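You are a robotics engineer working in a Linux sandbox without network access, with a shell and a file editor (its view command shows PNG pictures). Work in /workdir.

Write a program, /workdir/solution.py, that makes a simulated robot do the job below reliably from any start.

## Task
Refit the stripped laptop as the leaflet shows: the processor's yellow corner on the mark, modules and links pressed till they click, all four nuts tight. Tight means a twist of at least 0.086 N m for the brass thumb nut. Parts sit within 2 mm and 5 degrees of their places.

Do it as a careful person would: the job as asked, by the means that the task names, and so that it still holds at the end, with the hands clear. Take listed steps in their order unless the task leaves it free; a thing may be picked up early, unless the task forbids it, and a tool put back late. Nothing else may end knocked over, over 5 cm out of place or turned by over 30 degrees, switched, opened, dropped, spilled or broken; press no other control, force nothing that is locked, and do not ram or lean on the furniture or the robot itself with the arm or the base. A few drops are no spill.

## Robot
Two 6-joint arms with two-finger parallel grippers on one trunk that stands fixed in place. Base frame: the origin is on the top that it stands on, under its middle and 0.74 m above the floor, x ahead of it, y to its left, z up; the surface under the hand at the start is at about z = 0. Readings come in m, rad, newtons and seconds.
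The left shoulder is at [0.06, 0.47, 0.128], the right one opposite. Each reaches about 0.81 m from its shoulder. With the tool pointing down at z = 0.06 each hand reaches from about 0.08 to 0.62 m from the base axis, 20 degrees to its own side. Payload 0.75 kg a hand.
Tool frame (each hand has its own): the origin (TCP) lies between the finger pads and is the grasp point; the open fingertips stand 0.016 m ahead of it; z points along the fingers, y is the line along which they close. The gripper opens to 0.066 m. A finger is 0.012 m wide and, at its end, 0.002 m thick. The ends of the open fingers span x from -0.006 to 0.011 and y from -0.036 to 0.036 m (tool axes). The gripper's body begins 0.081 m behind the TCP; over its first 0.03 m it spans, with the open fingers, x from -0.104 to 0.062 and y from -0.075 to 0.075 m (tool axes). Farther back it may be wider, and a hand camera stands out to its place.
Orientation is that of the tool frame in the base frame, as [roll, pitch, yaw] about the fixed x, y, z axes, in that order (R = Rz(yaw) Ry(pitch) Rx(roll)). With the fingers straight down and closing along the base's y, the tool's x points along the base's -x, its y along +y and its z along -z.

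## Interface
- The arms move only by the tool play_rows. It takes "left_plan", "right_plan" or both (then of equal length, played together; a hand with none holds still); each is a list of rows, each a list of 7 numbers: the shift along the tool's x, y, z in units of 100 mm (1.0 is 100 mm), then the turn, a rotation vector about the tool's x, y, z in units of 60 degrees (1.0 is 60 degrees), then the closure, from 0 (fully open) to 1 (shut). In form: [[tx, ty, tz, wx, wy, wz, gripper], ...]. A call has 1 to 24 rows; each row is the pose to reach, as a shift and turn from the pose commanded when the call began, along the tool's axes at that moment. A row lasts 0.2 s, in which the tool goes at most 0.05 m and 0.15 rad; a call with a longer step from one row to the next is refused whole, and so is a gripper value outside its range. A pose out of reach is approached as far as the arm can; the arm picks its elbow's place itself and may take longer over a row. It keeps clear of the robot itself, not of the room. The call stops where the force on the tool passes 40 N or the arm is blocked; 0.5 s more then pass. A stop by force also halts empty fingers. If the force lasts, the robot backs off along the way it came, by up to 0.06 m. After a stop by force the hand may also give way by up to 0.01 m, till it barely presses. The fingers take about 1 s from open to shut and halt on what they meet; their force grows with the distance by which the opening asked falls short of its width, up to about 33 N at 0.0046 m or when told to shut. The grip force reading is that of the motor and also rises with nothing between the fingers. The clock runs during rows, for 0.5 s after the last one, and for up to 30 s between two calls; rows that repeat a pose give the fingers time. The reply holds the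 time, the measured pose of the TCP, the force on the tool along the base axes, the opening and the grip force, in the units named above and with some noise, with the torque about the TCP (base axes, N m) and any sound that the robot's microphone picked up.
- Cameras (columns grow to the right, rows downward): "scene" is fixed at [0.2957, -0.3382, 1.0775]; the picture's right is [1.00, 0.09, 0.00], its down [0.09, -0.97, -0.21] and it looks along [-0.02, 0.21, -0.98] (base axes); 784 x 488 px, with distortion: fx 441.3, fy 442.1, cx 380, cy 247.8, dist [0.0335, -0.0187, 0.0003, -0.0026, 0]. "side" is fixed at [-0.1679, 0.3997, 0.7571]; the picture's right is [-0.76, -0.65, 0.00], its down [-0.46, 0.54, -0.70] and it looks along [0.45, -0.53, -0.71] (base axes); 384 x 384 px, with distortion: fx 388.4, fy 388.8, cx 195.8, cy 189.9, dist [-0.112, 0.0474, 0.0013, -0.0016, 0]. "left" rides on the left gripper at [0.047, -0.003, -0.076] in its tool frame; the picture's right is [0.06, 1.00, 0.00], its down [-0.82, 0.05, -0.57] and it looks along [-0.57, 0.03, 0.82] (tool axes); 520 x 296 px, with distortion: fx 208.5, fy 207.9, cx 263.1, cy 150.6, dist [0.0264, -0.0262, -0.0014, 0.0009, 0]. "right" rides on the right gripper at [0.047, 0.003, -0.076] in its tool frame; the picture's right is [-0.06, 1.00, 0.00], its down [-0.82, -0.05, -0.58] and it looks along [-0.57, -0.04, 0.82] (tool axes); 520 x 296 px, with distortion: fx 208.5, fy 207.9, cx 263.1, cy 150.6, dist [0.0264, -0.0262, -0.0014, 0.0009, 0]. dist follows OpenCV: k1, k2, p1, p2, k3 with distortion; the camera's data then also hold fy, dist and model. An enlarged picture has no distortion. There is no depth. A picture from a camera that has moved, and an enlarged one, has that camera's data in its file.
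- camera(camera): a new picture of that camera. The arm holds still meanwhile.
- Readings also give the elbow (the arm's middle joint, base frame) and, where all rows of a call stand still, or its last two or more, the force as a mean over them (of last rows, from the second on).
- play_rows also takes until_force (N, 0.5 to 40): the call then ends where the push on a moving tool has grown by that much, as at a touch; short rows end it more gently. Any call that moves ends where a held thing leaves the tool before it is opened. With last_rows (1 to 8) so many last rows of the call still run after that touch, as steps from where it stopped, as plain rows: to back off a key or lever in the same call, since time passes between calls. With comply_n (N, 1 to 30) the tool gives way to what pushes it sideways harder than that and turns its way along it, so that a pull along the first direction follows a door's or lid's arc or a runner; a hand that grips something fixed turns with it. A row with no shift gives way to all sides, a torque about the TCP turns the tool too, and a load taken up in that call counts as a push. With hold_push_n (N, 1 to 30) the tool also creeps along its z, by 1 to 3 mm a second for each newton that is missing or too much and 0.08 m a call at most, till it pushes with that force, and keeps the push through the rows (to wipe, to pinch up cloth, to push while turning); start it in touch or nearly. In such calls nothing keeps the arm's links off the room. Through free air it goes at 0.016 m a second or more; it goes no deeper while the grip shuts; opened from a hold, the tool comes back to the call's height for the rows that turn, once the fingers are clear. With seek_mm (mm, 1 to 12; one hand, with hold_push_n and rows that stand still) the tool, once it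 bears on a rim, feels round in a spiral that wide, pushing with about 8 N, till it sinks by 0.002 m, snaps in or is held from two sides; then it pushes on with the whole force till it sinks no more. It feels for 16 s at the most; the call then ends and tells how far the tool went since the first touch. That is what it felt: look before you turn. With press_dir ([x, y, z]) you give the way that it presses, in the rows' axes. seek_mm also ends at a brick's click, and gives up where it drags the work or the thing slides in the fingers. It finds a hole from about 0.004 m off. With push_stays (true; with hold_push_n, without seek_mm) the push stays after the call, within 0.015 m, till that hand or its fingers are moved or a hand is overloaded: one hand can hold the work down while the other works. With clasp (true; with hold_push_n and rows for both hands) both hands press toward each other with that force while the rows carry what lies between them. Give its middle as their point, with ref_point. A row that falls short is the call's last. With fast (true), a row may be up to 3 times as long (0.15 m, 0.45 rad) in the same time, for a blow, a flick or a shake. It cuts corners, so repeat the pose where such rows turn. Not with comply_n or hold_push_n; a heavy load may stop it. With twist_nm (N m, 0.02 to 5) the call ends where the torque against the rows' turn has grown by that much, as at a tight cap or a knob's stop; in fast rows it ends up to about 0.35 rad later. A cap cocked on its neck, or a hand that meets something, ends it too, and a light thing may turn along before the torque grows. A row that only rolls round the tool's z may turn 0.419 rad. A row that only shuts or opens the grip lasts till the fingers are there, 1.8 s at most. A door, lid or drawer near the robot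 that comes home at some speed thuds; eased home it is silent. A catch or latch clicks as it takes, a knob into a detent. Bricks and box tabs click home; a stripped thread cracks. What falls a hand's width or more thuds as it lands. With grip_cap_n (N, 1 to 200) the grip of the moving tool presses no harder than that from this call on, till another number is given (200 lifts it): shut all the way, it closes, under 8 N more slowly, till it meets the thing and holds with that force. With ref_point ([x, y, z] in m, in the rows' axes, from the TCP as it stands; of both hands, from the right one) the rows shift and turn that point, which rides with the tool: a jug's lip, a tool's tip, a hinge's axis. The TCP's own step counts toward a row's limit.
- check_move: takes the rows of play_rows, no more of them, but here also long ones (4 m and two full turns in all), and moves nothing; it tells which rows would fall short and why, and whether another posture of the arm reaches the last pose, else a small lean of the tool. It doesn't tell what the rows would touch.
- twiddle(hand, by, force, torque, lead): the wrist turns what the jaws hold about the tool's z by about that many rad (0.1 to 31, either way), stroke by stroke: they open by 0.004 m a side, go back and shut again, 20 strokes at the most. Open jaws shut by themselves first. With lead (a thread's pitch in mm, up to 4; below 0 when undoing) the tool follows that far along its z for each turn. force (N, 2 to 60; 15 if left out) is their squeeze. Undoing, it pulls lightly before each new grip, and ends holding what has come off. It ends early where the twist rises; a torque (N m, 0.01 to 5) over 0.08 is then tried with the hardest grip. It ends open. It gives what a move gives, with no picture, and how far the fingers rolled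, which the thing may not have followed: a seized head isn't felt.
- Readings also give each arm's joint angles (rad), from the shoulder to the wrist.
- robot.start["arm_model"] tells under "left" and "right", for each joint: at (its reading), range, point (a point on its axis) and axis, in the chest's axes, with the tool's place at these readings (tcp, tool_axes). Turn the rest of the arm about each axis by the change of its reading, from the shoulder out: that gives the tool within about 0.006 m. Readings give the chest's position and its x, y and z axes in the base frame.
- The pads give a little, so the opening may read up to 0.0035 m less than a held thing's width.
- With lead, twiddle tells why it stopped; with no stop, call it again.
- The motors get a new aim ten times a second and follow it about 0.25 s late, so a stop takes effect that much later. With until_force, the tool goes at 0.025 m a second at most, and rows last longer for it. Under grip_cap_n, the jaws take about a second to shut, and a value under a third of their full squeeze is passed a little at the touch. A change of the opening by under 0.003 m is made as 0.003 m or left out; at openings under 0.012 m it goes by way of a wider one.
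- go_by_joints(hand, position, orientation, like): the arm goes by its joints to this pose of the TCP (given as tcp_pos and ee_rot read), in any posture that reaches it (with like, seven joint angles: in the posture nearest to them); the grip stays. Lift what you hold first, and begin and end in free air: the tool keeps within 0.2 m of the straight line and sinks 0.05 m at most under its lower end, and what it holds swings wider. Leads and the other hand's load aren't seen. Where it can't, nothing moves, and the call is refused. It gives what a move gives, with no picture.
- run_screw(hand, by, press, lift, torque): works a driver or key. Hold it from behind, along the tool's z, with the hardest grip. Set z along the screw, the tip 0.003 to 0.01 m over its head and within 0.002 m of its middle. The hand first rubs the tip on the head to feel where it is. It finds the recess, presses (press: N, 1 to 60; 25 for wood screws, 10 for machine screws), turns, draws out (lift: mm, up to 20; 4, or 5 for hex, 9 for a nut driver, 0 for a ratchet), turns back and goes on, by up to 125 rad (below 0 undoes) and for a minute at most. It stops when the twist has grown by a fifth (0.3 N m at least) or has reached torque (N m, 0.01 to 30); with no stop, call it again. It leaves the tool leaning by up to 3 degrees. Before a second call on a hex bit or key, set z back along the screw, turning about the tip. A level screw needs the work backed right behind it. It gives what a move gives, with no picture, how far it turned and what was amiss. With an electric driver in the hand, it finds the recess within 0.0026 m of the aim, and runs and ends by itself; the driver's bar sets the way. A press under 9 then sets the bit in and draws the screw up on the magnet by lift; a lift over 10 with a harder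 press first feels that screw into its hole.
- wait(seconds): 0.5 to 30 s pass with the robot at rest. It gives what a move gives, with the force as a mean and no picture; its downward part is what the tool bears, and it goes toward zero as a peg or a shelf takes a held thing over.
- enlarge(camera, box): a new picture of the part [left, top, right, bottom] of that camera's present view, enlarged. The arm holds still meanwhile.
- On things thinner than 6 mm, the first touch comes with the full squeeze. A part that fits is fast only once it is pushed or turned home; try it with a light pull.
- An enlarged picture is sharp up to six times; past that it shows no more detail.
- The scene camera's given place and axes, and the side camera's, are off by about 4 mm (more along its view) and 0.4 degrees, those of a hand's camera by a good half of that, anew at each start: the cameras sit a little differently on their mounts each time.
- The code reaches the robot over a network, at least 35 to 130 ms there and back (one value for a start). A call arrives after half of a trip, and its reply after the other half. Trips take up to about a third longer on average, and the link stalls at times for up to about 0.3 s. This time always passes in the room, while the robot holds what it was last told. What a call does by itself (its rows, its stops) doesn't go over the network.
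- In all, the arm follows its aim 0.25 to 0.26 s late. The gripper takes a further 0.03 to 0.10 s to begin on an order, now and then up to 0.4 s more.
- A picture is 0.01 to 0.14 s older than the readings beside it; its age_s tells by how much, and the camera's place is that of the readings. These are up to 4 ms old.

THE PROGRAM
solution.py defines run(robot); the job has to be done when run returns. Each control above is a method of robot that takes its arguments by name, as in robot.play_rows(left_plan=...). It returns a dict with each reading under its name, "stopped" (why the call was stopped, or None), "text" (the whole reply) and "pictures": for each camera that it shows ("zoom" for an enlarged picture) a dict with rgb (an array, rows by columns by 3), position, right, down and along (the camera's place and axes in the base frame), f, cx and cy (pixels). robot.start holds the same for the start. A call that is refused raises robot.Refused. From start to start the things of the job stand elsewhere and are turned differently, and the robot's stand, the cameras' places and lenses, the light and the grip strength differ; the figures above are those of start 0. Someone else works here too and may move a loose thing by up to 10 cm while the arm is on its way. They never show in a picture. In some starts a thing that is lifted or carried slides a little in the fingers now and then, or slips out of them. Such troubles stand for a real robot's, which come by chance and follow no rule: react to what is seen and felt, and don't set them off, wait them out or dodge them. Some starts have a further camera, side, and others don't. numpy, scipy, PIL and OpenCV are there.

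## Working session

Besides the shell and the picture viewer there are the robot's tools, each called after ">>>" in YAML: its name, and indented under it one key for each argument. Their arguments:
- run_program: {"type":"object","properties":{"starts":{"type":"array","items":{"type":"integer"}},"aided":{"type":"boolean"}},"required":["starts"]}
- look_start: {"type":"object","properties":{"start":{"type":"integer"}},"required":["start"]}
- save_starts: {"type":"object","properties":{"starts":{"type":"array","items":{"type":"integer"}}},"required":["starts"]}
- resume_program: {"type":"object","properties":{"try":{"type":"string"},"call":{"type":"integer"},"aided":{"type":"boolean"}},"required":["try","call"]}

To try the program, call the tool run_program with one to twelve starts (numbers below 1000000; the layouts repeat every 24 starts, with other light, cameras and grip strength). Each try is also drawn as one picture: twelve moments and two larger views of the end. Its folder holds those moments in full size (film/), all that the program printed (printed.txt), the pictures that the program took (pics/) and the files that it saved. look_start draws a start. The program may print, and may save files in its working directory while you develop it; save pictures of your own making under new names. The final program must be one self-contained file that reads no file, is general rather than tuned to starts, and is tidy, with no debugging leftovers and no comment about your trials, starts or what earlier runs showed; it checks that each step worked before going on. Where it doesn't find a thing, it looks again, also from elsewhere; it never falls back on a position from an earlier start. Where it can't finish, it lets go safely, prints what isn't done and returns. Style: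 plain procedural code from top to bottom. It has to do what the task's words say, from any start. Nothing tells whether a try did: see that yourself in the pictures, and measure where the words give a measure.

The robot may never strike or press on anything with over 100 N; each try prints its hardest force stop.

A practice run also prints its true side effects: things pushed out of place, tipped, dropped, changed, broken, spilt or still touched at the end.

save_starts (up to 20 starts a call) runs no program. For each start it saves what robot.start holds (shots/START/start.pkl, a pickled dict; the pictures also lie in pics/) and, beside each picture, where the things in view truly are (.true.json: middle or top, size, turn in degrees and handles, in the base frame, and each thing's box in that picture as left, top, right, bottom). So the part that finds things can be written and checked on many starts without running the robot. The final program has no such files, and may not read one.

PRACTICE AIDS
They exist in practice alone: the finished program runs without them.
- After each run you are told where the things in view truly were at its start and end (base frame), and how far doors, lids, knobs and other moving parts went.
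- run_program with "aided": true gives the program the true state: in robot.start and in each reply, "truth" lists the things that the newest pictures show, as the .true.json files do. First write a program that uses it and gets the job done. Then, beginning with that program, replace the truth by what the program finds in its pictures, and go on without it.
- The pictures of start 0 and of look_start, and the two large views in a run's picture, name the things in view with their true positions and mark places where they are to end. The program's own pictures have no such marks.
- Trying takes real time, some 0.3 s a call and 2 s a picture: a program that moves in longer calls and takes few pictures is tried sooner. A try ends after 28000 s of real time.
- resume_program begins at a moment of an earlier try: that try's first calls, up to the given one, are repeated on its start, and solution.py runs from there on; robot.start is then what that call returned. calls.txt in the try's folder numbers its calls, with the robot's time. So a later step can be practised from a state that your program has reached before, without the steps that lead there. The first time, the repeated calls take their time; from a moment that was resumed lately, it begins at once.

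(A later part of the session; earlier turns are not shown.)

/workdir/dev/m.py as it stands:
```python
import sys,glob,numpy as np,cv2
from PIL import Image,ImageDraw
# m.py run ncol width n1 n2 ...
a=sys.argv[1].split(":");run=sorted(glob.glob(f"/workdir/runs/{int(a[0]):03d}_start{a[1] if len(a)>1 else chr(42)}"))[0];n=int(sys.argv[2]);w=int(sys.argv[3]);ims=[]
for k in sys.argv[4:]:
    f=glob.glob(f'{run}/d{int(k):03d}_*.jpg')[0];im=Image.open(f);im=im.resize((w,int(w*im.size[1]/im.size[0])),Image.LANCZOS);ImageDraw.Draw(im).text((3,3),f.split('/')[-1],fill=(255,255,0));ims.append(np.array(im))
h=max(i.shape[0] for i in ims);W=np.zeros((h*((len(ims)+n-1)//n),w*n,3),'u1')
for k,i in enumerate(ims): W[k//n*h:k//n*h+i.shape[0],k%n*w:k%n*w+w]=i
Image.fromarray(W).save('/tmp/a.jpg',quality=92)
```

```bash
cd /workdir && sed -n '/^1386/,/===== nut 3/p' runs/027_start35/log.txt | grep -v -E "opening|learn|match other|check_move|stroke|grip_anew" | cut -c1-180 | head -36; python dev/m.py 27:35 2 750 201 202 219 221
```

```text
1386   1668   take -> True
1389   1678     travel None off [-0.5 -1.5  0.8] rot [-0.  -0.2 -0.3] F [-0.1  1.7 -1.7]
1391   1678     match nut [103.6 -70.1 53.5 h-18.1 t0.6] s0.59 d [-0.8  0.4 -0.3][-0.3 -0.  -0. ] d202_nut
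1397   1684     steer True 6 off [-0.4 -0.1  0.7] rot [-0.1  0.2 -0.1] F [0.2 1.2 1.9]
1401   1687       REPLY play_rows stopped in row 1 (right hand): the held thing left the tool; the commanded pose is now the measured one {'stopped in row 1 (right hand)': 'the hel
1401   1687     lower 4 off [-0.9  0.4 -3.9] rot [-0.1  0.3 -0.1] F [-0.2  0.2  3.7]
1401   1687    put -> False
1401   1687   thread_on -> False
1401   1687   put_back -> None
1402   1687   plan nut [-236.2 -252.6 9.8 h92.8 t0.0] left lean 28 cost 3.2 final False open 31 hold [ 5.8  1.6 18.4] goal [0.0 -70.0 30.0 h120.0 t0.0] 7s
1405   1705     park right
1407   1708    travel None off [ 0.6  1.1 -1.7] rot [-0.3 -0.5  0. ] F [-1.   1.8  0.4]
1409   1710    recognise nut [-238.2 -252.6 1.6 h93.9 t2.3] s0.69 d [ 0.1  2.  -8.2][0.  2.3 1. ] d203_rnut
1409   1710    recognise topplednut [-237.8 -252.8 -3.7 h-169.4 t0.0] s0.18 d [ -0.2   1.6 -13.5][ 0.  -0.  97.7] d204_rtopplednut
1409   1710   spot -> True
1410   1710   plan nut [-238.2 -252.6 1.6 h93.9 t2.3] left lean 28 cost 3.0 final False open 31 hold [ 5.8  1.6 18.4] goal [65.0 -70.0 30.0 h140.0 t0.0] 9s
1411   1721    travel None off [ 2.3 -0.7  0.1] rot [ 0.1 -0.7  0.4] F [ 0.7 -0.5  2. ]
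1412   1721    match nut [-238.1 -253.0 2.7 h93.9 t2.3] s0.52 d [-0.4 -0.1  1.1][-0. -0.  0.] d205_nut
1420   1728     steer True 7 off [-0.5 -0.1  0.7] rot [-0.   0.3  0.2] F [ 0.1 -0.8  1.4]
1421   1729     lower 1 off [-0.6 -0.3  0.4] rot [-0.1  0.3  0.1] F [-0.5 -0.1  0.7]
1422   1731    grip -> True
1423   1732   take -> True
1425   1736    travel None off [ 0.5 -0.   2.2] rot [ 0.4 -0.2  0.4] F [-0.2  0.1  2. ]
1427   1736    match nut [63.8 -70.1 45.7 h140.0 t0.6] s0.46 d [ 0.1 -0.  -0.2][-0.1 -0.1  0.1] d207_nut
1427   1736    match nut [64.0 -70.3 43.8 h141.5 t1.0] s0.53 d [-0.2 -0.  -2.1][-0.3  1.2  1.6] d208_nut
1437   1745    steer True 10 off [-0.8 -0.2  0.9] rot [-0.1  0.1  0. ] F [ 0.4 -0.1  1.4]
1439   1746    lower 2 off [-0.9 -1.   2.8] rot [-0.   0.5  0.1] F [-0.9  2.6  5.5]
1439   1746   put -> True
1443   1750   plan nut [66.0 -70.9 32.8 h139.9 t0.0] right lean 0 cost 0.2 final True open 31 hold [ 1.7 -1.7 19. ] goal [101.0 -70.0 36.6 h80.0 t0.0] 1s
1445   1757     park left
1447   1761    travel None off [-0.1 -0.6 -1.4] rot [ 0.1 -0.1  0. ] F [-0.7 -3.9 -0.2]
1449   1763    recognise nut [65.6 -70.5 30.3 h140.1 t0.0] s0.75 d [ 0.6  0.  -2.5][-0.   0.   0.1] d209_rnut
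1449   1763    recognise topplednut [67.0 -73.5 34.4 h135.4 t0.0] s0.33 d [-2.5  1.4  1.6][-0.   0.  -4.5] d210_rtopplednut
1449   1763   spot -> True
1450   1763   plan nut [65.6 -70.5 30.3 h140.1 t0.0] right lean 0 cost 0.0 final True open 31 hold [ 1.7 -1.7 19. ] goal [101.0 -70.0 36.6 h80.0 t0.0] 1s
1451   1766    travel None off [0.6 1.2 1.7] rot [-0.2 -0.5 -0.2] F [0.3 0.1 1.9]
```

View /tmp/a.jpg

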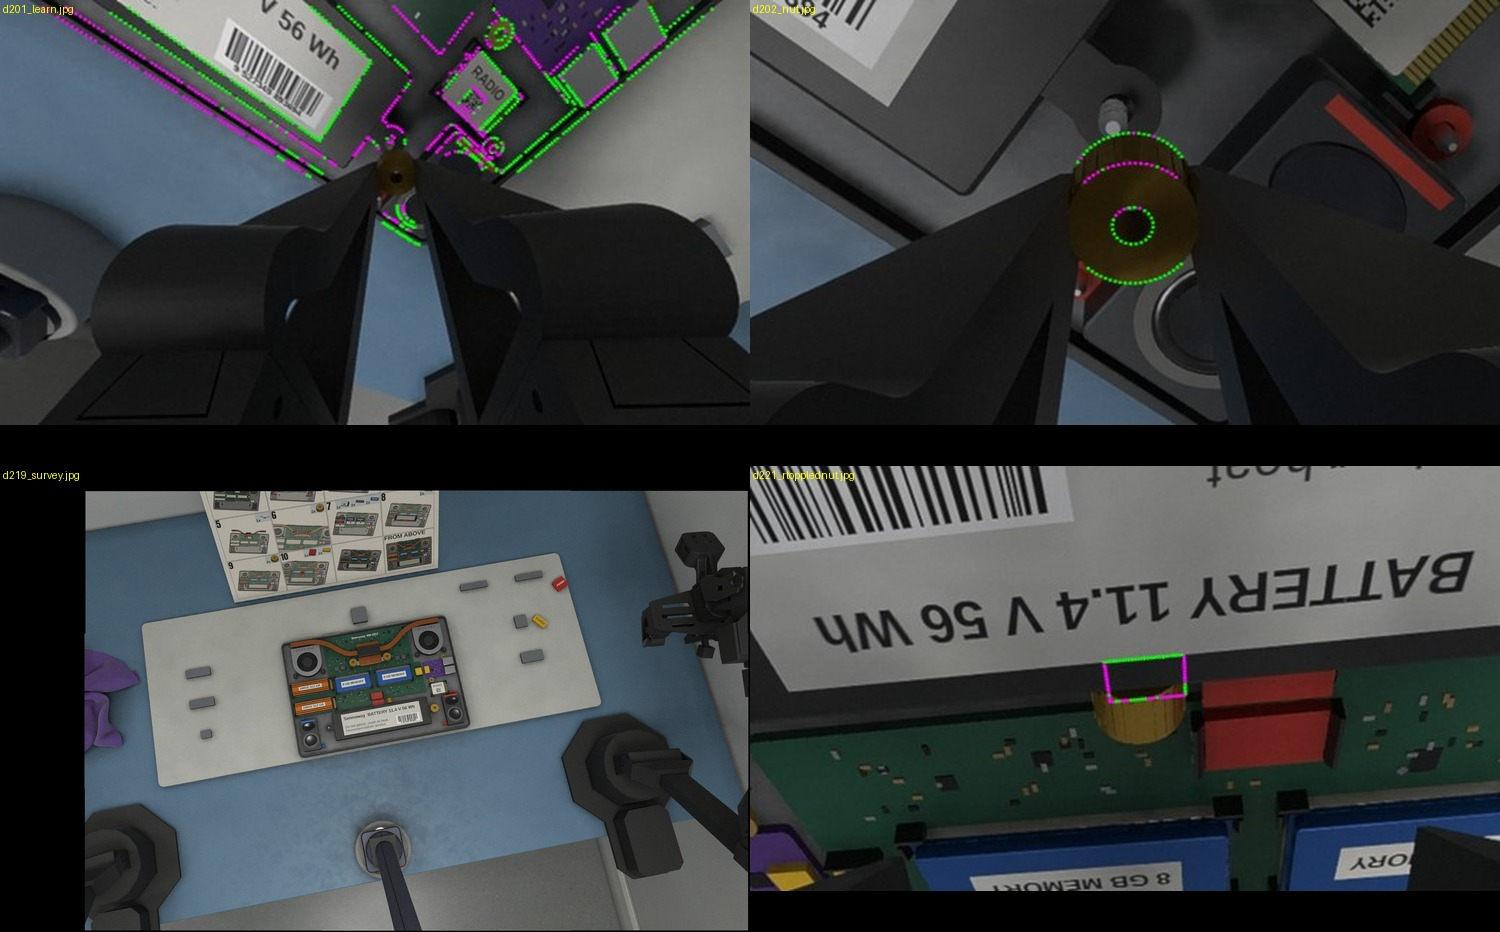

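```bash
cd /workdir && awk '$1>=1392 && $1<=1402' runs/027_start35/fine.txt | cut -c1-110; grep -E "^(138[0-9]|139[0-9]|140[0-2]) " runs/027_start35/log.txt | grep -E "opening|learn" | cut -c1-170; sed -n '1398,1403p' runs/027_start35/calls.txt | cut -c1-200; for s in 26 28 31 32 33 35 36 37 39 45 46; do echo "== $s"; awk '/=====/{n=$4" "$5} n~/nut/ && /^ *[0-9]+ +[0-9]+ +lower/ {l=$0} /put ->/ && n~/nut/ {p=l; pr=$NF} /withstands_pull/{print n, substr(p,12,100), pr, $NF}' runs/027_start$s/log.txt; done
```

```text
1392 steer r 1 off [ 0.8 -0.1 13.4] rot [-0.   0.   0.1] F [ 1.5  1.9 -1.3] dcmd [  8.3  -1.5   2.1 -10.7  -7.
1393 steer r 1 off [ 0.5  0.7 11.6] rot [ 0.1  0.2 -0.3] F [0.6 0.1 2.5] dcmd [ 1.8 19.7  5.3  0.8 -8.4 -0.5] 
1394 steer r 1 off [-0.1  0.4  7.1] rot [-0.1 -0.2  0.2] F [ 1.  -0.2  1.5] dcmd [ 0.2  5.5  4.9  0.1 -7.5  3.
1395 steer r 1 off [-0.6  0.2  5.6] rot [-0.1 -0.2  0.2] F [0.3 0.  1.4] dcmd [-0.6  2.6  5.2  0.5 -9.2 -2.7] 
1396 steer r 1 off [0.2 0.6 3.3] rot [-0.2  0.1 -0. ] F [1.6 1.1 1.8] dcmd [ -1.    4.1   5.1   0.5 -10.7  -3.
1397 steer r 1 off [-0.4 -0.1  0.7] rot [-0.1  0.2 -0.1] F [0.2 1.2 1.9] dcmd [-1.3  4.4  5.3  2.3 -9.5 -2.3] 
1398 lower r 1 off [-0.4 -0.   1.3] rot [-0.1  0.2 -0.1] F [-0.1  1.2  2.5] dcmd [-1.2  5.7  1.8  1.7 -6.1 -1.
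1399 lower r 1 off [-1.1  1.  -1. ] rot [-0.   0.2 -0.1] F [-0.1  1.2  1.9] dcmd [ 0.   4.5  3.5  0.  -8.   0.
1400 lower r 1 off [-1.2  0.8 -3.2] rot [-0.   0.3 -0.1] F [0.5 1.3 1.7] dcmd [ 0.   4.5  3.5  0.  -8.   0. ] 
1401 lower r 1 off [-0.9  0.4 -3.9] rot [-0.1  0.3 -0.1] F [-0.2  0.2  3.7] dcmd [ 0.   4.6  3.4  0.  -8.   0.
1385   1666     opening 0.0 -> 13.5 grip 30.3
1390   1678     learn right True share 0.71 tip moved [ 0.1 -0.2  0.1][-0.  0. -0.] d201_learn
1398 1684.9 s play_rows
1399 1685.7 s play_rows
1400 1686.4 s play_rows
1401 1687.3 s play_rows
1402 1694.4 s check_move
1403 1700.6 s play_rows
== 26
nut 0      lower 3 off [ 1.1  0.4 -0.9] rot [ 0.1  0.4 -0.1] F [-1.2 -1.5  7.2] True False
nut 0      lower 3 off [-1.4  1.  -3.3] rot [ 0.   0.2 -0.1] F [-1.  -0.1  6.5] True True
nut 1      lower 2 off [ 0.3 -0.5 -1. ] rot [ 0.  -0.   0.2] F [1.9 1.6 7.1] True True
nut 2      lower 2 off [-1.2  0.5 -0.5] rot [ 0.2  0.2 -0.1] F [-2.  -2.4  9.1] True True
== 28
nut 0      lower 2 off [-0.1  0.5 -1.1] rot [ 0.1  0.2 -0. ] F [-0.5 -0.8  7.1] True True
nut 1      lower 2 off [ 0.5  1.  -0.6] rot [-0.1 -0.1  0.1] F [ 0.1 -0.1  8.1] True True
== 31
nut 0      lower 3 off [ 0.7  1.3 -1.3] rot [ 0.1  0.  -0. ] F [1.4 0.9 9.3] True True
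nut 1      lower 3 off [-0.2  1.  -1.2] rot [ 0. -0. -0.] F [-0.3  0.   7.3] True False
nut 1      lower 2 off [ 0.5  0.1 -1.4] rot [ 0.1 -0.   0.2] F [1.  0.4 6.7] True True
nut 2      lower 3 off [ 0.6 -0.3 -2.7] rot [-0.1  0.2 -0. ] F [-0.2 -2.1 13.2] True True
nut 3      lower 3 off [-1.   0.6 -2.2] rot [-0.2 -0.   0.3] F [-1.3  2.1  8.2] True True
== 32
nut 0      lower 3 off [ 0.4  0.9 -1.2] rot [ 0.1  0.1 -0.1] F [-1.3 -1.1  8.5] True True
nut 1      lower 3 off [-0.2  0.9 -0.8] rot [ 0.2  0.1 -0.1] F [0.5 0.  9.6] True True
== 33
nut 0      lower 4 off [ 0.4 -0.3 -3.7] rot [ 0.   0.1 -0.1] F [-1.8 -1.4  8.9] True True
nut 1      lower 4 off [-0.1 -1.1 -3.2] rot [0.3 0.4 0.2] F [ 1.7 -3.7 10.5] True True
nut 2      lower 3 off [ 0.2 -0.6 -2.5] rot [-0.1 -0.   0.1] F [-2.5 -3.5 13.4] True True
== 35
nut 0      lower 4 off [-0.4  0.9 -3.5] rot [ 0.3  0.3 -0. ] F [-2.  -1.7  6.3] True True
nut 1      lower 2 off [ 0.2 -0.1 -1. ] rot [0.  0.1 0.2] F [1.5 1.  5.3] True True
nut 2      lower 2 off [ 0.3 -0.1 -1. ] rot [-0.1  0.2 -0.1] F [-0.6 -0.2  8.1] True True
== 36
nut 0      lower 2 off [-0.3  0.2 -0.7] rot [ 0.2  0.  -0.1] F [0.8 1.6 7.7] True False
nut 0      lower 3 off [ 1.3 -0.4 -3.2] rot [-0.1  0.1  0.2] F [ 0.1  1.2 11. ] True True
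nut 1      lower 3 off [-0.4 -0.5 -3.6] rot [-0.  -0.   0.2] F [ 0.3 -1.1 11.1] True True
nut 2      lower 3 off [ 1.  -0.2 -2.5] rot [-0.1  0.1  0. ] F [-0.2 -1.6 13.9] True True
nut 3      lower 3 off [-0.3 -0.2 -2.2] rot [0.  0.1 0.1] F [-0.2  0.5 11.3] True True
== 37
nut 0      lower 3 off [-0.5  0.7 -2.9] rot [0.1 0.1 0.2] F [-0.8  0.3  6.8] True True
nut 1      lower 3 off [-0.8  0.6 -3.1] rot [-0.   0.1 -0. ] F [-0.1 -0.9  7.8] True True
nut 2      lower 3 off [-0.4  1.3 -2.1] rot [ 0.2  0.2 -0.1] F [-0.3 -1.5 12.8] True True
nut 3      lower 3 off [ 0.7 -0.4 -2.3] rot [ 0.4 -0.  -0.1] F [ 0.  -1.1  7.4] True True
== 39
nut 0      lower 2 off [ 0.   0.7 -1.1] rot [-0.1 -0.  -0.1] F [ 1.   1.8 10.4] True True
nut 1      lower 4 off [ 1.7  0.9 -3.1] rot [ 0.1  0.1 -0.3] F [-0.3  0.6  8.8] True True
nut 2      lower 2 off [ 0.4 -0.2 -0.9] rot [0.1 0.2 0.1] F [ 0.5 -0.8  6.8] True True
nut 3      lower 3 off [ 1.   0.1 -2.4] rot [ 0.  -0.2  0.1] F [-0.2  0.4  9.7] True True
== 45
nut 0      lower 3 off [ 0.5  0.4 -1.4] rot [0.2 0.2 0.2] F [1.  1.4 9. ] True True
nut 1      lower 3 off [-0.3  0.2 -3.3] rot [ 0.1 -0.3 -0.2] F [ 0.5 -0.6  6.1] True True
nut 2      lower 2 off [ 0.8 -0.  -0.7] rot [-0.   0.2 -0.1] F [0.7 0.  6.4] True True
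nut 3      lower 3 off [-0.9  0.2 -2.4] rot [-0.  -0.1  0. ] F [-0.7  2.1 10.5] True True
== 46
nut 0      lower 3 off [ 0.3  0.3 -3.1] rot [ 0.1  0.2 -0.1] F [0.7 1.1 7.9] True True
nut 1      lower 4 off [ 0.4  0.3 -3.4] rot [ 0.   0.1 -0. ] F [ 0.6 -0.1  8.1] True True
```

```bash
cd /workdir && for d in runs/027_start*; do echo "== $d"; awk '/=====/{n=$4" "$5} /wring ->/{s=$0; sub(/.*wring -> /,"",s); sub(/ twist .*/,"",s); gsub(/np\./,"",s); print n, s} /settle True [a-z]/ && !/None/{print n,$0}' $d/log.txt; done; grep -B6 -A6 -E "force.*(passed|40)" runs/027_start31/log.txt | cut -c1-220 | head -30
```

```text
== runs/027_start26
nut 0 (False_, 0.23) -8 7 3 6 6 5 8 12 13 16 9 13 20 13 22 15 20 17 23 q6 -2.078
nut 0 (True_, 0.23) 0 5 11 12 17 18 18 19 19 23 20 q6 -2.030
nut 1 (False_, 0.18) -12 6 0 4 6 13 8 9 6 8 10 5 10 14 9 11 13 15 11 11 18 16 q6 -0.340
nut 1 (True_, 0.2) -10 6 9 15 9 15 9 12 18 15 20 15 19 q6 -0.207
nut 2 (False_, 0.25) -9 7 2 -4 1 4 7 5 12 7 6 10 9 17 8 20 17 22 14 22 15 25 19 q6 -0.425
nut 2 (True_, 0.25) -5 6 15 14 22 15 23 18 25 18 25 q6 -0.389
== runs/027_start28
nut 0 (True_, 0.26) -7 8 11 14 17 16 21 24 26 25 24 q6 -0.973
nut 1 (True_, 0.19) -10 15 8 8 8 13 14 10 15 14 17 5 16 16 19 q6 -0.799
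== runs/027_start31
nut 0 (False_, 0.2) 2 2 7 4 9 2 3 10 11 5 9 11 9 12 7 16 11 13 17 13 13 13 20 q6 -0.612
nut 0 (True_, 0.2) -12 8 10 11 11 14 11 20 15 13 18 16 18 q6 -0.478
nut 1 (True_, 0.22) -13 9 13 18 17 12 17 17 22 16 22 q6 -0.969
nut 2 (False_, 0.18) -10 -4 1 7 6 8 11 8 11 12 9 10 17 17 15 17 18 18 q6 -0.650
nut 2 (True_, 0.24) -16 6 13 9 7 19 13 18 24 16 21 19 q6 -0.556
nut 3 (False_, 0.24) -6 -3 5 7 10 11 10 11 11 10 13 17 15 19 18 24 q6 -0.752
nut 3 (True_, 0.2) -14 9 11 9 14 17 14 18 19 20 19 q6 -0.705
== runs/027_start32
nut 0 (False_, 0.19) -3 5 5 2 10 7 11 7 11 9 9 10 15 13 11 18 9 13 12 19 q6 -0.938
nut 0 (True_, 0.21) -13 9 12 10 13 17 21 17 10 18 21 q6 -0.897
nut 1 (True_, 0.18) -14 6 11 6 12 12 17 11 15 13 14 10 14 13 18 q6 -0.782
== runs/027_start33
nut 0 (False_, 0.19) -5 1 5 6 6 11 7 10 9 12 13 15 13 13 10 16 18 19 q6 -0.644
nut 0 (True_, 0.2) -6 10 10 13 13 14 17 16 20 19 15 q6 -0.590
nut 1 (False_, 0.18) -12 6 3 1 7 17 10 8 10 11 12 10 11 7 18 12 16 q6 -0.700
nut 1 (True_, 0.19) -11 11 11 7 13 16 17 13 17 9 16 19 q6 -0.614
nut 2 (False_, 0.18) -5 4 0 6 7 4 10 4 11 6 4 6 6 12 8 12 9 17 12 12 13 18 14 q6 -0.414
nut 2 (True_, 0.2) -6 10 12 16 18 11 11 18 15 12 12 20 q6 -0.324
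== runs/027_start34
== runs/027_start35
nut 0 (False_, 0.21) -8 12 6 10 12 7 14 12 11 13 17 15 18 15 21 q6 -2.082
nut 0 (True_, 0.18) -11 12 9 13 18 13 16 14 15 16 16 q6 -2.036
nut 1 (True_, 0.25) -12 5 7 14 16 22 25 19 18 23 23 q6 1.145
nut 2 (False_, 0.25) -9 4 1 -4 0 7 9 7 11 11 7 8 13 10 18 16 17 22 22 20 19 19 25 q6 -0.425
nut 2 (True_, 0.24) -9 8 11 20 15 19 23 17 24 24 22 q6 -0.382
== runs/027_start36
nut 0 (True_, 0.24) -5 8 9 12 8 14 9 13 8 11 11 13 24 18 q6 -2.209
nut 1 (True_, 0.23) -21 5 15 20 23 14 13 13 12 13 13 13 16 20 q6 -0.838
nut 2 (False_, 0.22) -11 -1 5 -5 3 13 9 9 15 15 10 10 17 14 15 19 14 22 22 20 q6 -0.556
nut 2 (True_, 0.22) -10 5 13 17 19 22 17 15 21 22 21 q6 -0.520
nut 3 (True_, 0.28) -18 11 16 14 20 22 20 20 24 24 28 q6 -0.986
== runs/027_start37
nut 0 (False_, 0.19) -6 8 8 9 10 8 8 12 11 11 13 19 17 13 13 15 15 17 q6 -0.656
nut 0 (True_, 0.23) -7 14 14 13 14 16 14 18 16 20 23 q6 -0.613
nut 1 (False_, 0.16) -9 11 15 8 13 10 4 7 4 4 3 5 11 10 10 12 11 13 16 15 q6 -0.565
nut 1 (True_, 0.24) -8 14 11 12 10 11 10 9 16 12 14 16 19 24 q6 -0.388
nut 2 (False_, 0.19) -6 0 9 3 5 5 5 12 10 11 12 14 9 12 10 18 9 19 12 13 q6 -0.554
nut 2 (True_, 0.2) -15 9 13 17 15 14 20 19 20 18 17 q6 -0.513
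nut 3 (False_, 0.18) -5 11 9 6 11 7 13 11 9 9 10 15 12 11 14 8 11 15 8 3 4 -2 6 14 18 17 q6 -0.306
nut 3 (True_, 0.18) -11 8 10 11 12 12 14 16 12 18 15 18 q6 -0.223
== runs/027_start39
nut 0 (False_, 0.2) -8 5 5 2 4 13 8 10 10 10 12 13 11 17 13 14 20 14 q6 0.573
nut 0 (True_, 0.23) -7 11 10 10 15 13 14 13 17 17 23 15 q6 0.661
nut 1 (True_, 0.15) -8 9 8 12 12 9 11 10 10 14 13 15 14 15 q6 -0.842
nut 2 (True_, 0.19) -6 8 10 9 9 12 11 11 9 13 16 9 13 13 19 q6 -0.289
nut 3 (False_, 0.2) -4 6 9 7 8 8 9 9 10 10 11 13 13 18 20 20 q6 -0.758
nut 3 (True_, 0.23) -5 10 10 11 12 12 16 18 17 18 23 23 q6 -0.671
== runs/027_start45
nut 0 (False_, 0.19) -7 2 4 1 7 6 10 6 8 10 10 9 9 8 13 11 10 14 16 12 13 19 q6 -0.555
nut 0 (True_, 0.21) -9 13 9 10 16 15 13 14 14 18 14 21 q6 -0.464
nut 1 (False_, 0.17) -13 10 7 7 2 1 3 9 10 11 12 14 9 14 10 12 17 14 14 12 14 15 16 q6 -0.435
nut 1 (True_, 0.22) -12 9 10 16 17 14 17 21 17 19 22 q6 -0.399
nut 2 (False_, 0.18) -5 7 5 9 6 7 5 7 10 8 7 8 12 11 13 12 10 13 18 13 q6 -1.210
nut 2 (True_, 0.2) -12 10 11 11 9 10 16 14 10 15 15 20 15 q6 -1.079
nut 3 (False_, 0.28) -6 6 3 9 10 5 6 12 9 14 15 16 20 20 25 21 22 28 q6 -0.667
nut 3 (True_, 0.27) -12 4 14 15 18 21 19 20 22 24 27 q6 -0.623
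== runs/027_start46
nut 0 (False_, 0.2) -5 7 7 5 13 10 13 10 11 14 13 12 19 16 20 q6 -2.307
nut 0 (True_, 0.19) -10 10 10 12 12 13 14 14 19 14 16 17 q6 -2.212
nut 1 (True_, 0.2) -7 6 11 8 15 6 11 8 15 12 12 14 16 10 16 20 q6 -0.739
 842    955     travel None off [-0.4 -0.2  0.5] rot [-0.2 -0.1 -0.1] F [-3.5 -3.5  0.4]
 843    955     learn right True share 0.61 tip moved [-0.3 -0.2  0.1][ 0. -0. -0.] d132_learn
 844    955     match nut [-35.2 45.0 53.1 h-131.8 t0.3] s0.59 d [-0.2 -0.9 -0.2][ 0.1 -0.3 -0. ] d133_nut
 854    963     steer True 10 off [-0.8 -0.1 -0.3] rot [-0.1 -0.3 -0.1] F [-0.7 -0.8  1.5]
 857    966     lower 3 off [-0.2  1.  -1.2] rot [ 0. -0. -0.] F [-0.3  0.   7.3]
 857    966    put -> True
 858    969      REPLY play_rows stopped in row 14 (right hand): the force on the tool passed its limit at 40 N (the readings are from after the stop); the commanded pose is now the measured one {'stopped in row 14 (righ
 858    969    stroke 5.48 stopped in row 14 (right hand): the force on the tool passed its limit at 40 N (the readin q6 -1.211 twist 0.01 tip [-32.1  45.7  35.2] lead [  0.  -21.8  -8.5   0.    1.1   0. ] F [-1.  -1.  -
 859    970     push -2.5 None off [ 1.   2.8 -3.5] rot [ 0.  -0.7 87.4] F [-0.9 -0.2 -0.7] []
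 860    971     push -2.5 None off [ 1.4  3.2 -2.7] rot [ 0.2 -0.7 87.4] F [ 2.6  3.5 -0.6] []
 861    972     push -2.5 None off [ 1.4  3.2 -2.5] rot [ 0.2 -0.7 87.4] F [-0.6 -0.4 -2.9] []
 862    973     push -2.5 None off [ 1.4  3.9 -0.8] rot [ 0.3 -0.6 87.5] F [-1.2 -0.1 -2.4] []
 863    974     push -2.5 None off [1.5 5.1 2.1] rot [ 0.7 -0.6 87.5] F [ 0.   0.  -2.7] []
 863    974    withstands_pull -> False
```

```bash
cd /workdir && f(){ sed -n "/===== $2/,/RESULT/p" runs/027_start$1/log.txt | grep -v -E "opening|travel|learn|park|match other|check_move|steer|grip -> True|spot -> True|take -> True" | cut -c6-150; }; f 45 "radio"; f 39 "red link"; f 39 "yellow link"
```

```text
  1307  ===== radio card 0
  1307   plan radio card [-331.9 -34.4 9.9 h0.1 t0.0] left lean 28 cost 0.9 final True open 37 hold [-10.    0.   17.5] goal [120.0 -31.0 22.6 h0
  1318    recognise radiocard [-329.9 -35.9 15.9 h0.1 t0.0] s0.79 d [ 2.  -1.5  6. ][-0.   0.   0.1] d133_rradiocard
  1318   plan radio card [-329.9 -35.9 15.9 h0.1 t0.0] left lean 28 cost 0.7 final True open 37 hold [-10.    0.   17.5] goal [120.0 -31.0 22.6 h
  1321    match radiocard [-329.7 -36.3 15.9 h0.0 t0.2] s0.77 d [ 0.1 -0.3  0. ][ 0.1  0.1 -0.1] d134_radiocard
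  1330     lower 1 off [0.4 0.5 0.5] rot [ 0.3 -0.  -0.1] F [ 0.  -0.3  2.7]
  1338    match radiocard [120.7 -29.6 41.8 h0.7 t1.3] s0.71 d [-1.2 -0.  -0.3][0.7 0.2 1. ] d136_radiocard
  1348    lower 5 off [ 2.3 -3.8  2.1] rot [0.3 1.  0.3] F [-0.3  1.1  5.5]
  1348   put -> True
  1354    match radiocard [119.8 -30.7 25.6 h0.1 t2.2] s0.12 d [-0.2  0.3  3. ][ 1.5 -1.6  0.1] d138_radiocard
  1354    match radiocard [124.9 -26.8 24.5 h-1.2 t4.2] s0.73 d [ 1.   1.9 -0.3][ 2.6 -1.9 -1.1] d139_radiocard
  1354   inspect -> [6.4 1.9 1.2 4.2]
  1354   settle False true in its socket
  1354   plan radio card [124.9 -26.8 24.5 h-1.2 t4.2] right lean -10 cost 0.3 final True open 32 hold [-5.6  0.  19.2] goal [120.0 -31.0 22.6 h0
  1367    recognise radiocard [126.1 -26.5 25.2 h-1.3 t5.5] s0.53 d [1.3 0.4 0.7][ 0.7 -1.2 -0.1] d140_rradiocard
  1367   plan radio card [126.1 -26.5 25.2 h-1.3 t5.5] right lean -10 cost 0.1 final True open 32 hold [-5.6  0.  19.2] goal [120.0 -31.0 22.6 h0
  1370    match radiocard [125.6 -26.5 24.4 h-1.1 t5.3] s0.65 d [-0.6 -0.1 -0.8][-0.1  0.2  0.2] d141_radiocard
  1380     lower 2 off [0.9 0.9 0.1] rot [ 0.  -0.3  0. ] F [0.4 0.7 1.5]
  1384    match radiocard [119.2 -28.5 42.5 h-0.3 t0.8] s0.53 d [ 0.5 -0.2 -0. ][-0.5  0.6 -0.2] d143_radiocard
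  1397    lower 3 off [1.6 0.6 2.5] rot [ 0.4 -0.   0.5] F [-0.9 -0.9 11. ]
  1397   put -> True
  1403    match radiocard [119.4 -30.8 24.3 h0.9 t3.1] s0.28 d [-0.6  0.2  1.7][ 3.1 -0.4  0.9] d145_radiocard
  1403    match radiocard [119.5 -30.7 24.5 h0.6 t4.3] s0.29 d [ 0.1 -1.2 -0.6][ 4.  -0.5  1.1] d146_radiocard
  1403   inspect -> [inf inf inf inf]
  1403   settle False true in its socket
  1403   plan radio card [119.5 -30.7 24.5 h0.6 t4.3] right lean -10 cost 0.1 final True open 37 hold [-5.6  0.  19.2] goal [120.0 -31.0 22.6 h0.
  1407    recognise radiocard [119.2 -26.8 24.9 h0.5 t6.4] s0.64 d [-0.2  3.9  0.1][ 2.1  0.3 -0.1] d147_rradiocard
  1407   plan radio card [119.2 -26.8 24.9 h0.5 t6.4] right lean -10 cost 0.3 final True open 28 hold [-5.6  0.  19.2] goal [120.0 -31.0 22.6 h0.
  1410    match radiocard [119.4 -26.8 24.3 h0.4 t6.7] s0.69 d [ 0.1 -0.1 -0.6][ 0.4  0.  -0.1] d148_radiocard
  1419     lower 1 off [ 0.5 -0.4  0.5] rot [0.1 0.2 0.1] F [0.6 0.8 2. ]
  1423    match radiocard [120.0 -28.7 43.3 h1.1 t0.9] s0.57 d [ 0.3  0.  -0. ][0.6 0.2 1. ] d150_radiocard
  1437    lower 3 off [-1.1  0.4  1.2] rot [-0.1 -0.3  0. ] F [-1.9 -1.8  8.5]
  1437   put -> True
  1443    match radiocard [120.3 -30.9 24.8 h-1.4 t0.8] s0.69 d [0.3 0.1 2.2][ 0.4 -0.7 -1.4] d152_radiocard
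  1443    match radiocard [120.3 -30.9 24.9 h-1.4 t0.8] s0.69 d [0.8 1.2 1.1][ 0.5 -1.1 -1.4] d153_radiocard
  1443   inspect -> [0.3 2.2 1.4 0.8]
  1455   lower 2 off [1.1 1.2 1.5] rot [ 0.2 -0.3  0.2] F [-0.8 -1.2  6.6]
  1464   lower 2 off [-0.2  0.1  1.5] rot [-0.2  0.1  0.1] F [-1.4 -2.3  9. ]
  1465     REPLY play_rows None {'heard': 'snap'}
  1465   push 4 None off [-0.5 -0.4  0.4] rot [-0.1  0.1  0.1] F [-1.  -2.1 13.6] ['snap']
  1470    match radiocard [120.1 -31.1 23.3 h-1.1 t0.4] s0.68 d [ 0.1 -0.1  0.7][-0.1 -0.4 -1.1] d157_radiocard
  1470    match radiocard [120.1 -31.1 23.4 h-1.2 t0.6] s0.69 d [-0.2 -0.2 -1.4][-0.2  0.2  0.2] d158_radiocard
  1470   inspect -> [0.2 0.8 1.2 0.6]
  1470   settle True None
  1470  RESULT radio card 0 True [120.1 -31.1 23.4 h-1.2 t0.6] 
  2442  ===== red link 0
  2442   plan red link [381.7 -73.8 -1.4 h177.0 t0.1] right lean 10 cost 5.5 final True open 38 hold [-0.  -3.1 20.7] goal [-0.0 -29.0 22.6 h0.0 
  2458    recognise redlink [379.5 -74.4 6.1 h177.2 t0.1] s0.76 d [2.2 0.7 7.5][ 0.  -0.   0.2] d228_rredlink
  2458   plan red link [379.5 -74.4 6.1 h177.2 t0.1] right lean 10 cost 0.3 final True open 38 hold [-0.  -3.1 19.3] goal [-0.0 -29.0 22.6 h0.0 t
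  2461    match redlink [379.2 -74.6 6.8 h177.1 t0.4] s0.73 d [0.3 0.3 0.7][ 0.4  0.1 -0.1] d229_redlink
  2470     lower 1 off [-0.1  0.2  0. ] rot [ 0.1 -0.1 -0.1] F [0.4 0.3 1.6]
  2482    match redlink [2.7 -27.4 41.0 h0.3 t0.7] s0.44 d [-0.1 -0.   0.1][ 0.6 -0.2  0.1] d231_redlink
  2482    match redlink [3.3 -25.5 48.0 h1.6 t5.8] s0.44 d [0.5 1.8 7.1][-4.8 -3.   1.4] d232_redlink
  2490    lower 4 off [ 1.9  2.4 -0.1] rot [0.4 0.3 0.1] F [-0.2 -2.3  8.1]
  2490   put -> True
  2496    match redlink [0.2 -27.9 23.1 h0.5 t0.4] s0.28 d [0.2 1.1 0.5][-0.1 -0.4  0.5] d234_redlink
  2496    match redlink [0.2 -27.8 23.1 h0.5 t0.1] s0.29 d [ 2.6 -0.8  0.6][-0.3 -0.5  0.5] d235_redlink
  2496   inspect -> [inf inf inf inf]
  2496   settle False true in its socket
  2496   plan red link [0.2 -27.8 23.1 h0.5 t0.1] right lean 10 cost 0.0 final True open 38 hold [-0.  -3.1 18.7] goal [-0.0 -29.0 22.6 h0.0 t0.0
  2500    recognise redlink [0.1 -24.3 23.5 h0.3 t0.0] s0.65 d [-0.1  3.6  0.4][ 0.   0.1 -0.1] d236_rredlink
  2500   plan red link [0.1 -24.3 23.5 h0.3 t0.0] right lean 0 cost 0.0 final True open 38 hold [-0.  -2.4 18.5] goal [-0.0 -29.0 22.6 h0.0 t0.0]
  2503    match redlink [-0.1 -24.3 22.6 h0.3 t1.3] s0.58 d [-0.2 -0.1 -0.9][ 1.4  0.1 -0. ] d237_redlink
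  2518     lower 2 off [1.5 1.2 0.3] rot [ 0.4  0.2 -0.2] F [-0.4  0.7  2.1]
  2523    match redlink [1.6 -29.5 42.3 h-0.0 t0.9] s0.26 d [-0.  -1.3  0.1][-0.8  0.  -0. ] d239_redlink
  2523    match redlink [1.2 -29.2 41.9 h-1.7 t5.1] s0.40 d [-0.4 -1.  -0.2][ 3.9  3.5 -1.7] d240_redlink
  2532    lower 2 off [-0.2 -0.5  3.8] rot [-0.1 -0.   0.2] F [0.7 0.2 8.1]
  2533    match redlink [1.7 -27.5 43.7 h0.1 t0.8] s0.45 d [ 0.1  0.1 -0.1][ 0.5 -0.7 -0.1] d242_redlink
  2533    match redlink [1.9 -27.9 43.2 h1.3 t2.2] s0.45 d [ 0.2 -0.3 -0.5][ 0.  -2.3  1.1] d243_redlink
  2541    lower 1 off [-0.2 -0.7  3.8] rot [-0.2 -0.1  0.2] F [ 0.9 -1.1  5.3]
  2542    match redlink [1.7 -27.8 43.7 h0.3 t0.3] s0.38 d [ 0. -0. -0.][ 0.1 -0.3  0.3] d245_redlink
  2542    match redlink [1.9 -28.1 43.2 h2.1 t2.8] s0.42 d [ 0.2 -0.4 -0.5][-0.6 -2.6  2.1] d246_redlink
  2557    lower 4 off [3.1 2.8 1.8] rot [0.5 0.3 0. ] F [-0.5 -2.7  9.6]
  2557   put -> True
  2564    match redlink [0.1 -26.3 22.8 h0.7 t2.0] s0.21 d [0.1 2.7 0.2][ 1.  -1.7  0.7] d248_redlink
  2564    match redlink [-0.1 -24.5 22.7 h0.7 t1.7] s0.59 d [ 1.9  1.4 -1.7][ 1.4 -0.5  0.8] d249_redlink
  2564   inspect -> [4.5 0.1 0.7 1.7]
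  2564   settle False true in its socket
  2564   plan red link [-0.1 -24.5 22.7 h0.7 t1.7] right lean 0 cost 0.0 final True open 38 hold [-0.  -2.4 18.5] goal [-0.0 -29.0 22.6 h0.0 t0.0
  2568    recognise redlink [-0.3 -24.4 23.2 h0.7 t3.2] s0.55 d [-0.2  0.1  0.5][ 1.5  0.7 -0.1] d250_rredlink
  2568   plan red link [-0.3 -24.4 23.2 h0.7 t3.1] right lean 0 cost 0.0 final True open 38 hold [-0.  -2.4 18.5] goal [-0.0 -29.0 22.6 h0.0 t0.0
  2571    match redlink [-0.1 -24.4 22.7 h0.6 t2.2] s0.59 d [ 0.2  0.  -0.5][-1.  -0.1 -0.1] d251_redlink
  2581     lower 1 off [-0.6 -0.2  0.1] rot [ 0.1 -0.  -0.1] F [0.3 0.3 2.3]
  2586    match redlink [1.2 -28.5 42.2 h0.8 t1.9] s0.28 d [-0.1 -1.6  0. ][1.7 0.9 0.6] d253_redlink
  2586    match redlink [1.8 -26.4 45.4 h4.3 t6.6] s0.03 d [0.6 0.6 3.3][-4.6 -4.6  4.1] d254_redlink
  2600    lower 3 off [-0.6  1.4  2.7] rot [ 0.3  0.  -0.2] F [-1.1 -3.1  8. ]
  2600   put -> True
  2606    match redlink [0.0 -28.7 23.9 h-0.9 t1.6] s0.62 d [0.  0.3 1.3][ 1.6  0.1 -0.9] d256_redlink
  2606    match redlink [-0.4 -27.7 28.5 h-1.0 t1.7] s0.27 d [1.  1.9 3.2][-0.6  1.3 -1.2] d257_redlink
  2606   inspect -> [0.3 1.3 0.9 1.6]
  2623   lower 2 off [0.  0.  1.5] rot [ 0.3 -0.   0. ] F [1.4 0.1 5.4]
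  2624   push 4 None off [0.1 0.1 1.3] rot [0.4 0.2 0. ] F [-0.8 -0.7 11.9] []
  2625     REPLY play_rows None {'heard': 'snap'}
  2625   push 4 None off [-0.1  0.1  0.5] rot [ 0.2  0.1 -0.1] F [-1.3 -1.9 16.7] ['snap']
  2630    match redlink [0.0 -28.7 22.6 h-0.9 t1.8] s0.62 d [ 0.   0.3 -0. ][ 1.7  0.4 -0.9] d260_redlink
  2630    match redlink [0.0 -28.7 22.6 h-0.9 t1.8] s0.62 d [ 0.  -0.1 -1.4][ 0.1  0.3 -0.1] d261_redlink
  2630   inspect -> [ 0.3 -0.   0.9  1.8]
  2630   settle True None
  2630  RESULT red link 0 True [0.0 -28.7 22.6 h-0.9 t1.8] 
  2630  ===== yellow link 0
  2630   plan yellow link [420.4 125.2 -3.7 h-99.6 t0.1] right lean 10 cost 7.8 final True open 30 hold [-3.1  0.  20.7] goal [96.0 10.0 22.6 h0.
  2648    recognise yellowlink [417.1 123.0 6.1 h80.2 t0.1] s0.64 d [ 2.8 -2.9  9.8][  0.2  -0.1 179.8] d262_ryellowlink
  2648   plan yellow link [417.4 123.0 6.4 h80.1 t3.0] right lean 10 cost 0.2 final True open 30 hold [ 3.1  0.  19.7] goal [96.0 10.0 22.6 h0.0 
  2651    match yellowlink [417.4 122.7 6.7 h80.3 t2.6] s0.69 d [-0.3 -0.   0.4][0.1 0.6 0.2] d263_yellowlink
  2662     lower 1 off [ 0.3 -0.2  0.5] rot [ 0.2  0.1 -0.1] F [0.5 0.6 2. ]
  2670    match yellowlink [93.6 10.4 44.1 h0.2 t1.1] s0.26 d [-0.2 -0.2  0.3][ 0.3 -1.1  0.2] d265_yellowlink
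  2670    match yellowlink [92.3 10.7 46.7 h1.5 t3.0] s0.55 d [-1.5  0.1  3. ][1.4 2.5 1.5] d266_yellowlink
  2680    lower 2 off [ 0.8 -0.2  2.4] rot [-0.2  0.1 -0.1] F [-1.7 -1.9  7.3]
  2680   put -> True
  2687    match yellowlink [97.4 11.6 20.6 h-1.4 t4.9] s0.41 d [ 1.4  1.6 -2. ][ 4.3 -2.2 -1.4] d268_yellowlink
  2687    match yellowlink [97.2 11.8 21.3 h-1.8 t5.6] s0.38 d [ 1.   1.  -3.6][ 5.1 -1.9 -1.8] d269_yellowlink
  2687   inspect -> [ 2.2 -2.   1.4  4.9]
  2687   settle False true in its socket
  2687   plan yellow link [97.4 11.6 20.6 h-1.4 t4.9] right lean 10 cost 0.0 final True open 30 hold [ 3.1  0.  18.7] goal [96.0 10.0 22.6 h0.0 t
  2691    recognise yellowlink [98.2 12.1 20.2 h-1.2 t7.1] s0.45 d [ 0.8  0.5 -0.4][-0.5 -3.9  0.3] d270_ryellowlink
  2691   plan yellow link [98.2 12.1 20.2 h-1.2 t7.1] right lean 10 cost 0.0 final True open 30 hold [ 3.1  0.  18.7] goal [96.0 10.0 22.6 h0.0 t
  2694    match yellowlink [98.4 11.9 20.4 h-1.0 t6.7] s0.51 d [ 0.2 -0.2  0.1][0.  0.5 0.2] d271_yellowlink
  2704     lower 1 off [-0.1  0.5  0.1] rot [-0.  -0.1 -0. ] F [1.1 1.  1.4]
  2707    grip -> False
  2709   take -> False
  2709   plan yellow link [98.4 11.9 20.4 h-1.0 t6.7] right lean 10 cost 0.0 final True open 30 hold [ 3.1  0.  18.7] goal [96.0 10.0 22.6 h0.0 t
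  2712    recognise yellowlink [95.7 9.9 24.1 h3.4 t0.1] s0.62 d [-2.3 -1.8  4.1][-3.7  5.8  4.3] d272_ryellowlink
  2712   plan yellow link [95.7 9.9 24.1 h3.4 t0.1] right lean 0 cost 0.0 final True open 30 hold [ 2.4  0.  18.5] goal [96.0 10.0 22.6 h0.0 t0.0
  2715    match yellowlink [95.6 9.4 24.0 h3.5 t0.7] s0.69 d [-0.2 -0.5 -0.1][-0.   0.6  0.1] d273_yellowlink
  2727     lower 2 off [0.7 0.5 0.7] rot [-0.1  0.1 -0.2] F [-0.4 -0.6  1.9]
  2730    grip -> False
  2732   take -> False
  2732   plan yellow link [95.6 9.4 24.0 h3.5 t0.7] right lean 0 cost 0.0 final True open 30 hold [ 2.4  0.  18.5] goal [96.0 10.0 22.6 h0.0 t0.0
  2735    recognise yellowlink [95.7 9.6 24.7 h3.4 t0.2] s0.71 d [0.2 0.2 0.7][ 0.  -0.5 -0.1] d274_ryellowlink
  2735   plan yellow link [95.7 9.6 24.7 h3.4 t0.2] right lean 0 cost 0.0 final True open 30 hold [ 2.4  0.  18.5] goal [96.0 10.0 22.6 h0.0 t0.0
  2738    match yellowlink [95.6 9.5 23.9 h3.4 t0.7] s0.68 d [-0.2 -0.2 -0.8][-0.1  0.5  0.1] d275_yellowlink
  2748     lower 1 off [ 0.1 -0.4  0.3] rot [ 0.1 -0.   0. ] F [0.8 0.3 1.9]
  2753    match yellowlink [95.5 13.7 41.8 h0.5 t0.6] s0.42 d [-0.3  0.   0. ][0.2 0.5 0.3] d277_yellowlink
  2753    match yellowlink [95.4 13.8 41.9 h0.8 t1.1] s0.42 d [-0.3  0.1  0.1][0.6 0.6 0.6] d278_yellowlink
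  2761    lower 2 off [-1.5  0.7  1.6] rot [ 0.3 -0.  -0.1] F [-2.  -1.4  7. ]
  2761   put -> True
  2767    match yellowlink [95.3 10.1 24.6 h0.4 t1.5] s0.68 d [-0.7  0.1  2. ][0.2 1.5 0.4] d280_yellowlink
  2767    match yellowlink [95.3 10.1 24.6 h0.4 t1.5] s0.68 d [0.  1.6 0.4][0.4 1.5 0.3] d281_yellowlink
  2767   inspect -> [0.7 2.  0.4 1.5]
  2783   lower 2 off [-0.7 -0.4  1.9] rot [-0.   0.1 -0.3] F [-1.9  0.6  8. ]
  2784   push 4 None off [-0.8 -0.4  1.8] rot [ 0.1  0.2 -0.2] F [-0.3 -0.3 11.7] []
  2786     REPLY play_rows None {'heard': 'snap'}
  2786   push 4 None off [-1.3 -0.7  0.9] rot [ 0.1  0.3 -0.1] F [-2.2 -2.5 16. ] ['snap']
  2790    match yellowlink [95.5 9.8 22.9 h0.5 t0.9] s0.66 d [-0.5 -0.2  0.3][0.1 0.9 0.5] d284_yellowlink
  2790    match yellowlink [95.5 9.8 23.0 h0.4 t1.0] s0.66 d [ 0.2 -0.3 -1.6][-0.  -0.5 -0. ] d285_yellowlink
  2790   inspect -> [0.6 0.4 0.4 1. ]
  2790   settle True None
  2790  RESULT yellow link 0 True [95.5 9.8 23.0 h0.4 t1.0] 
```

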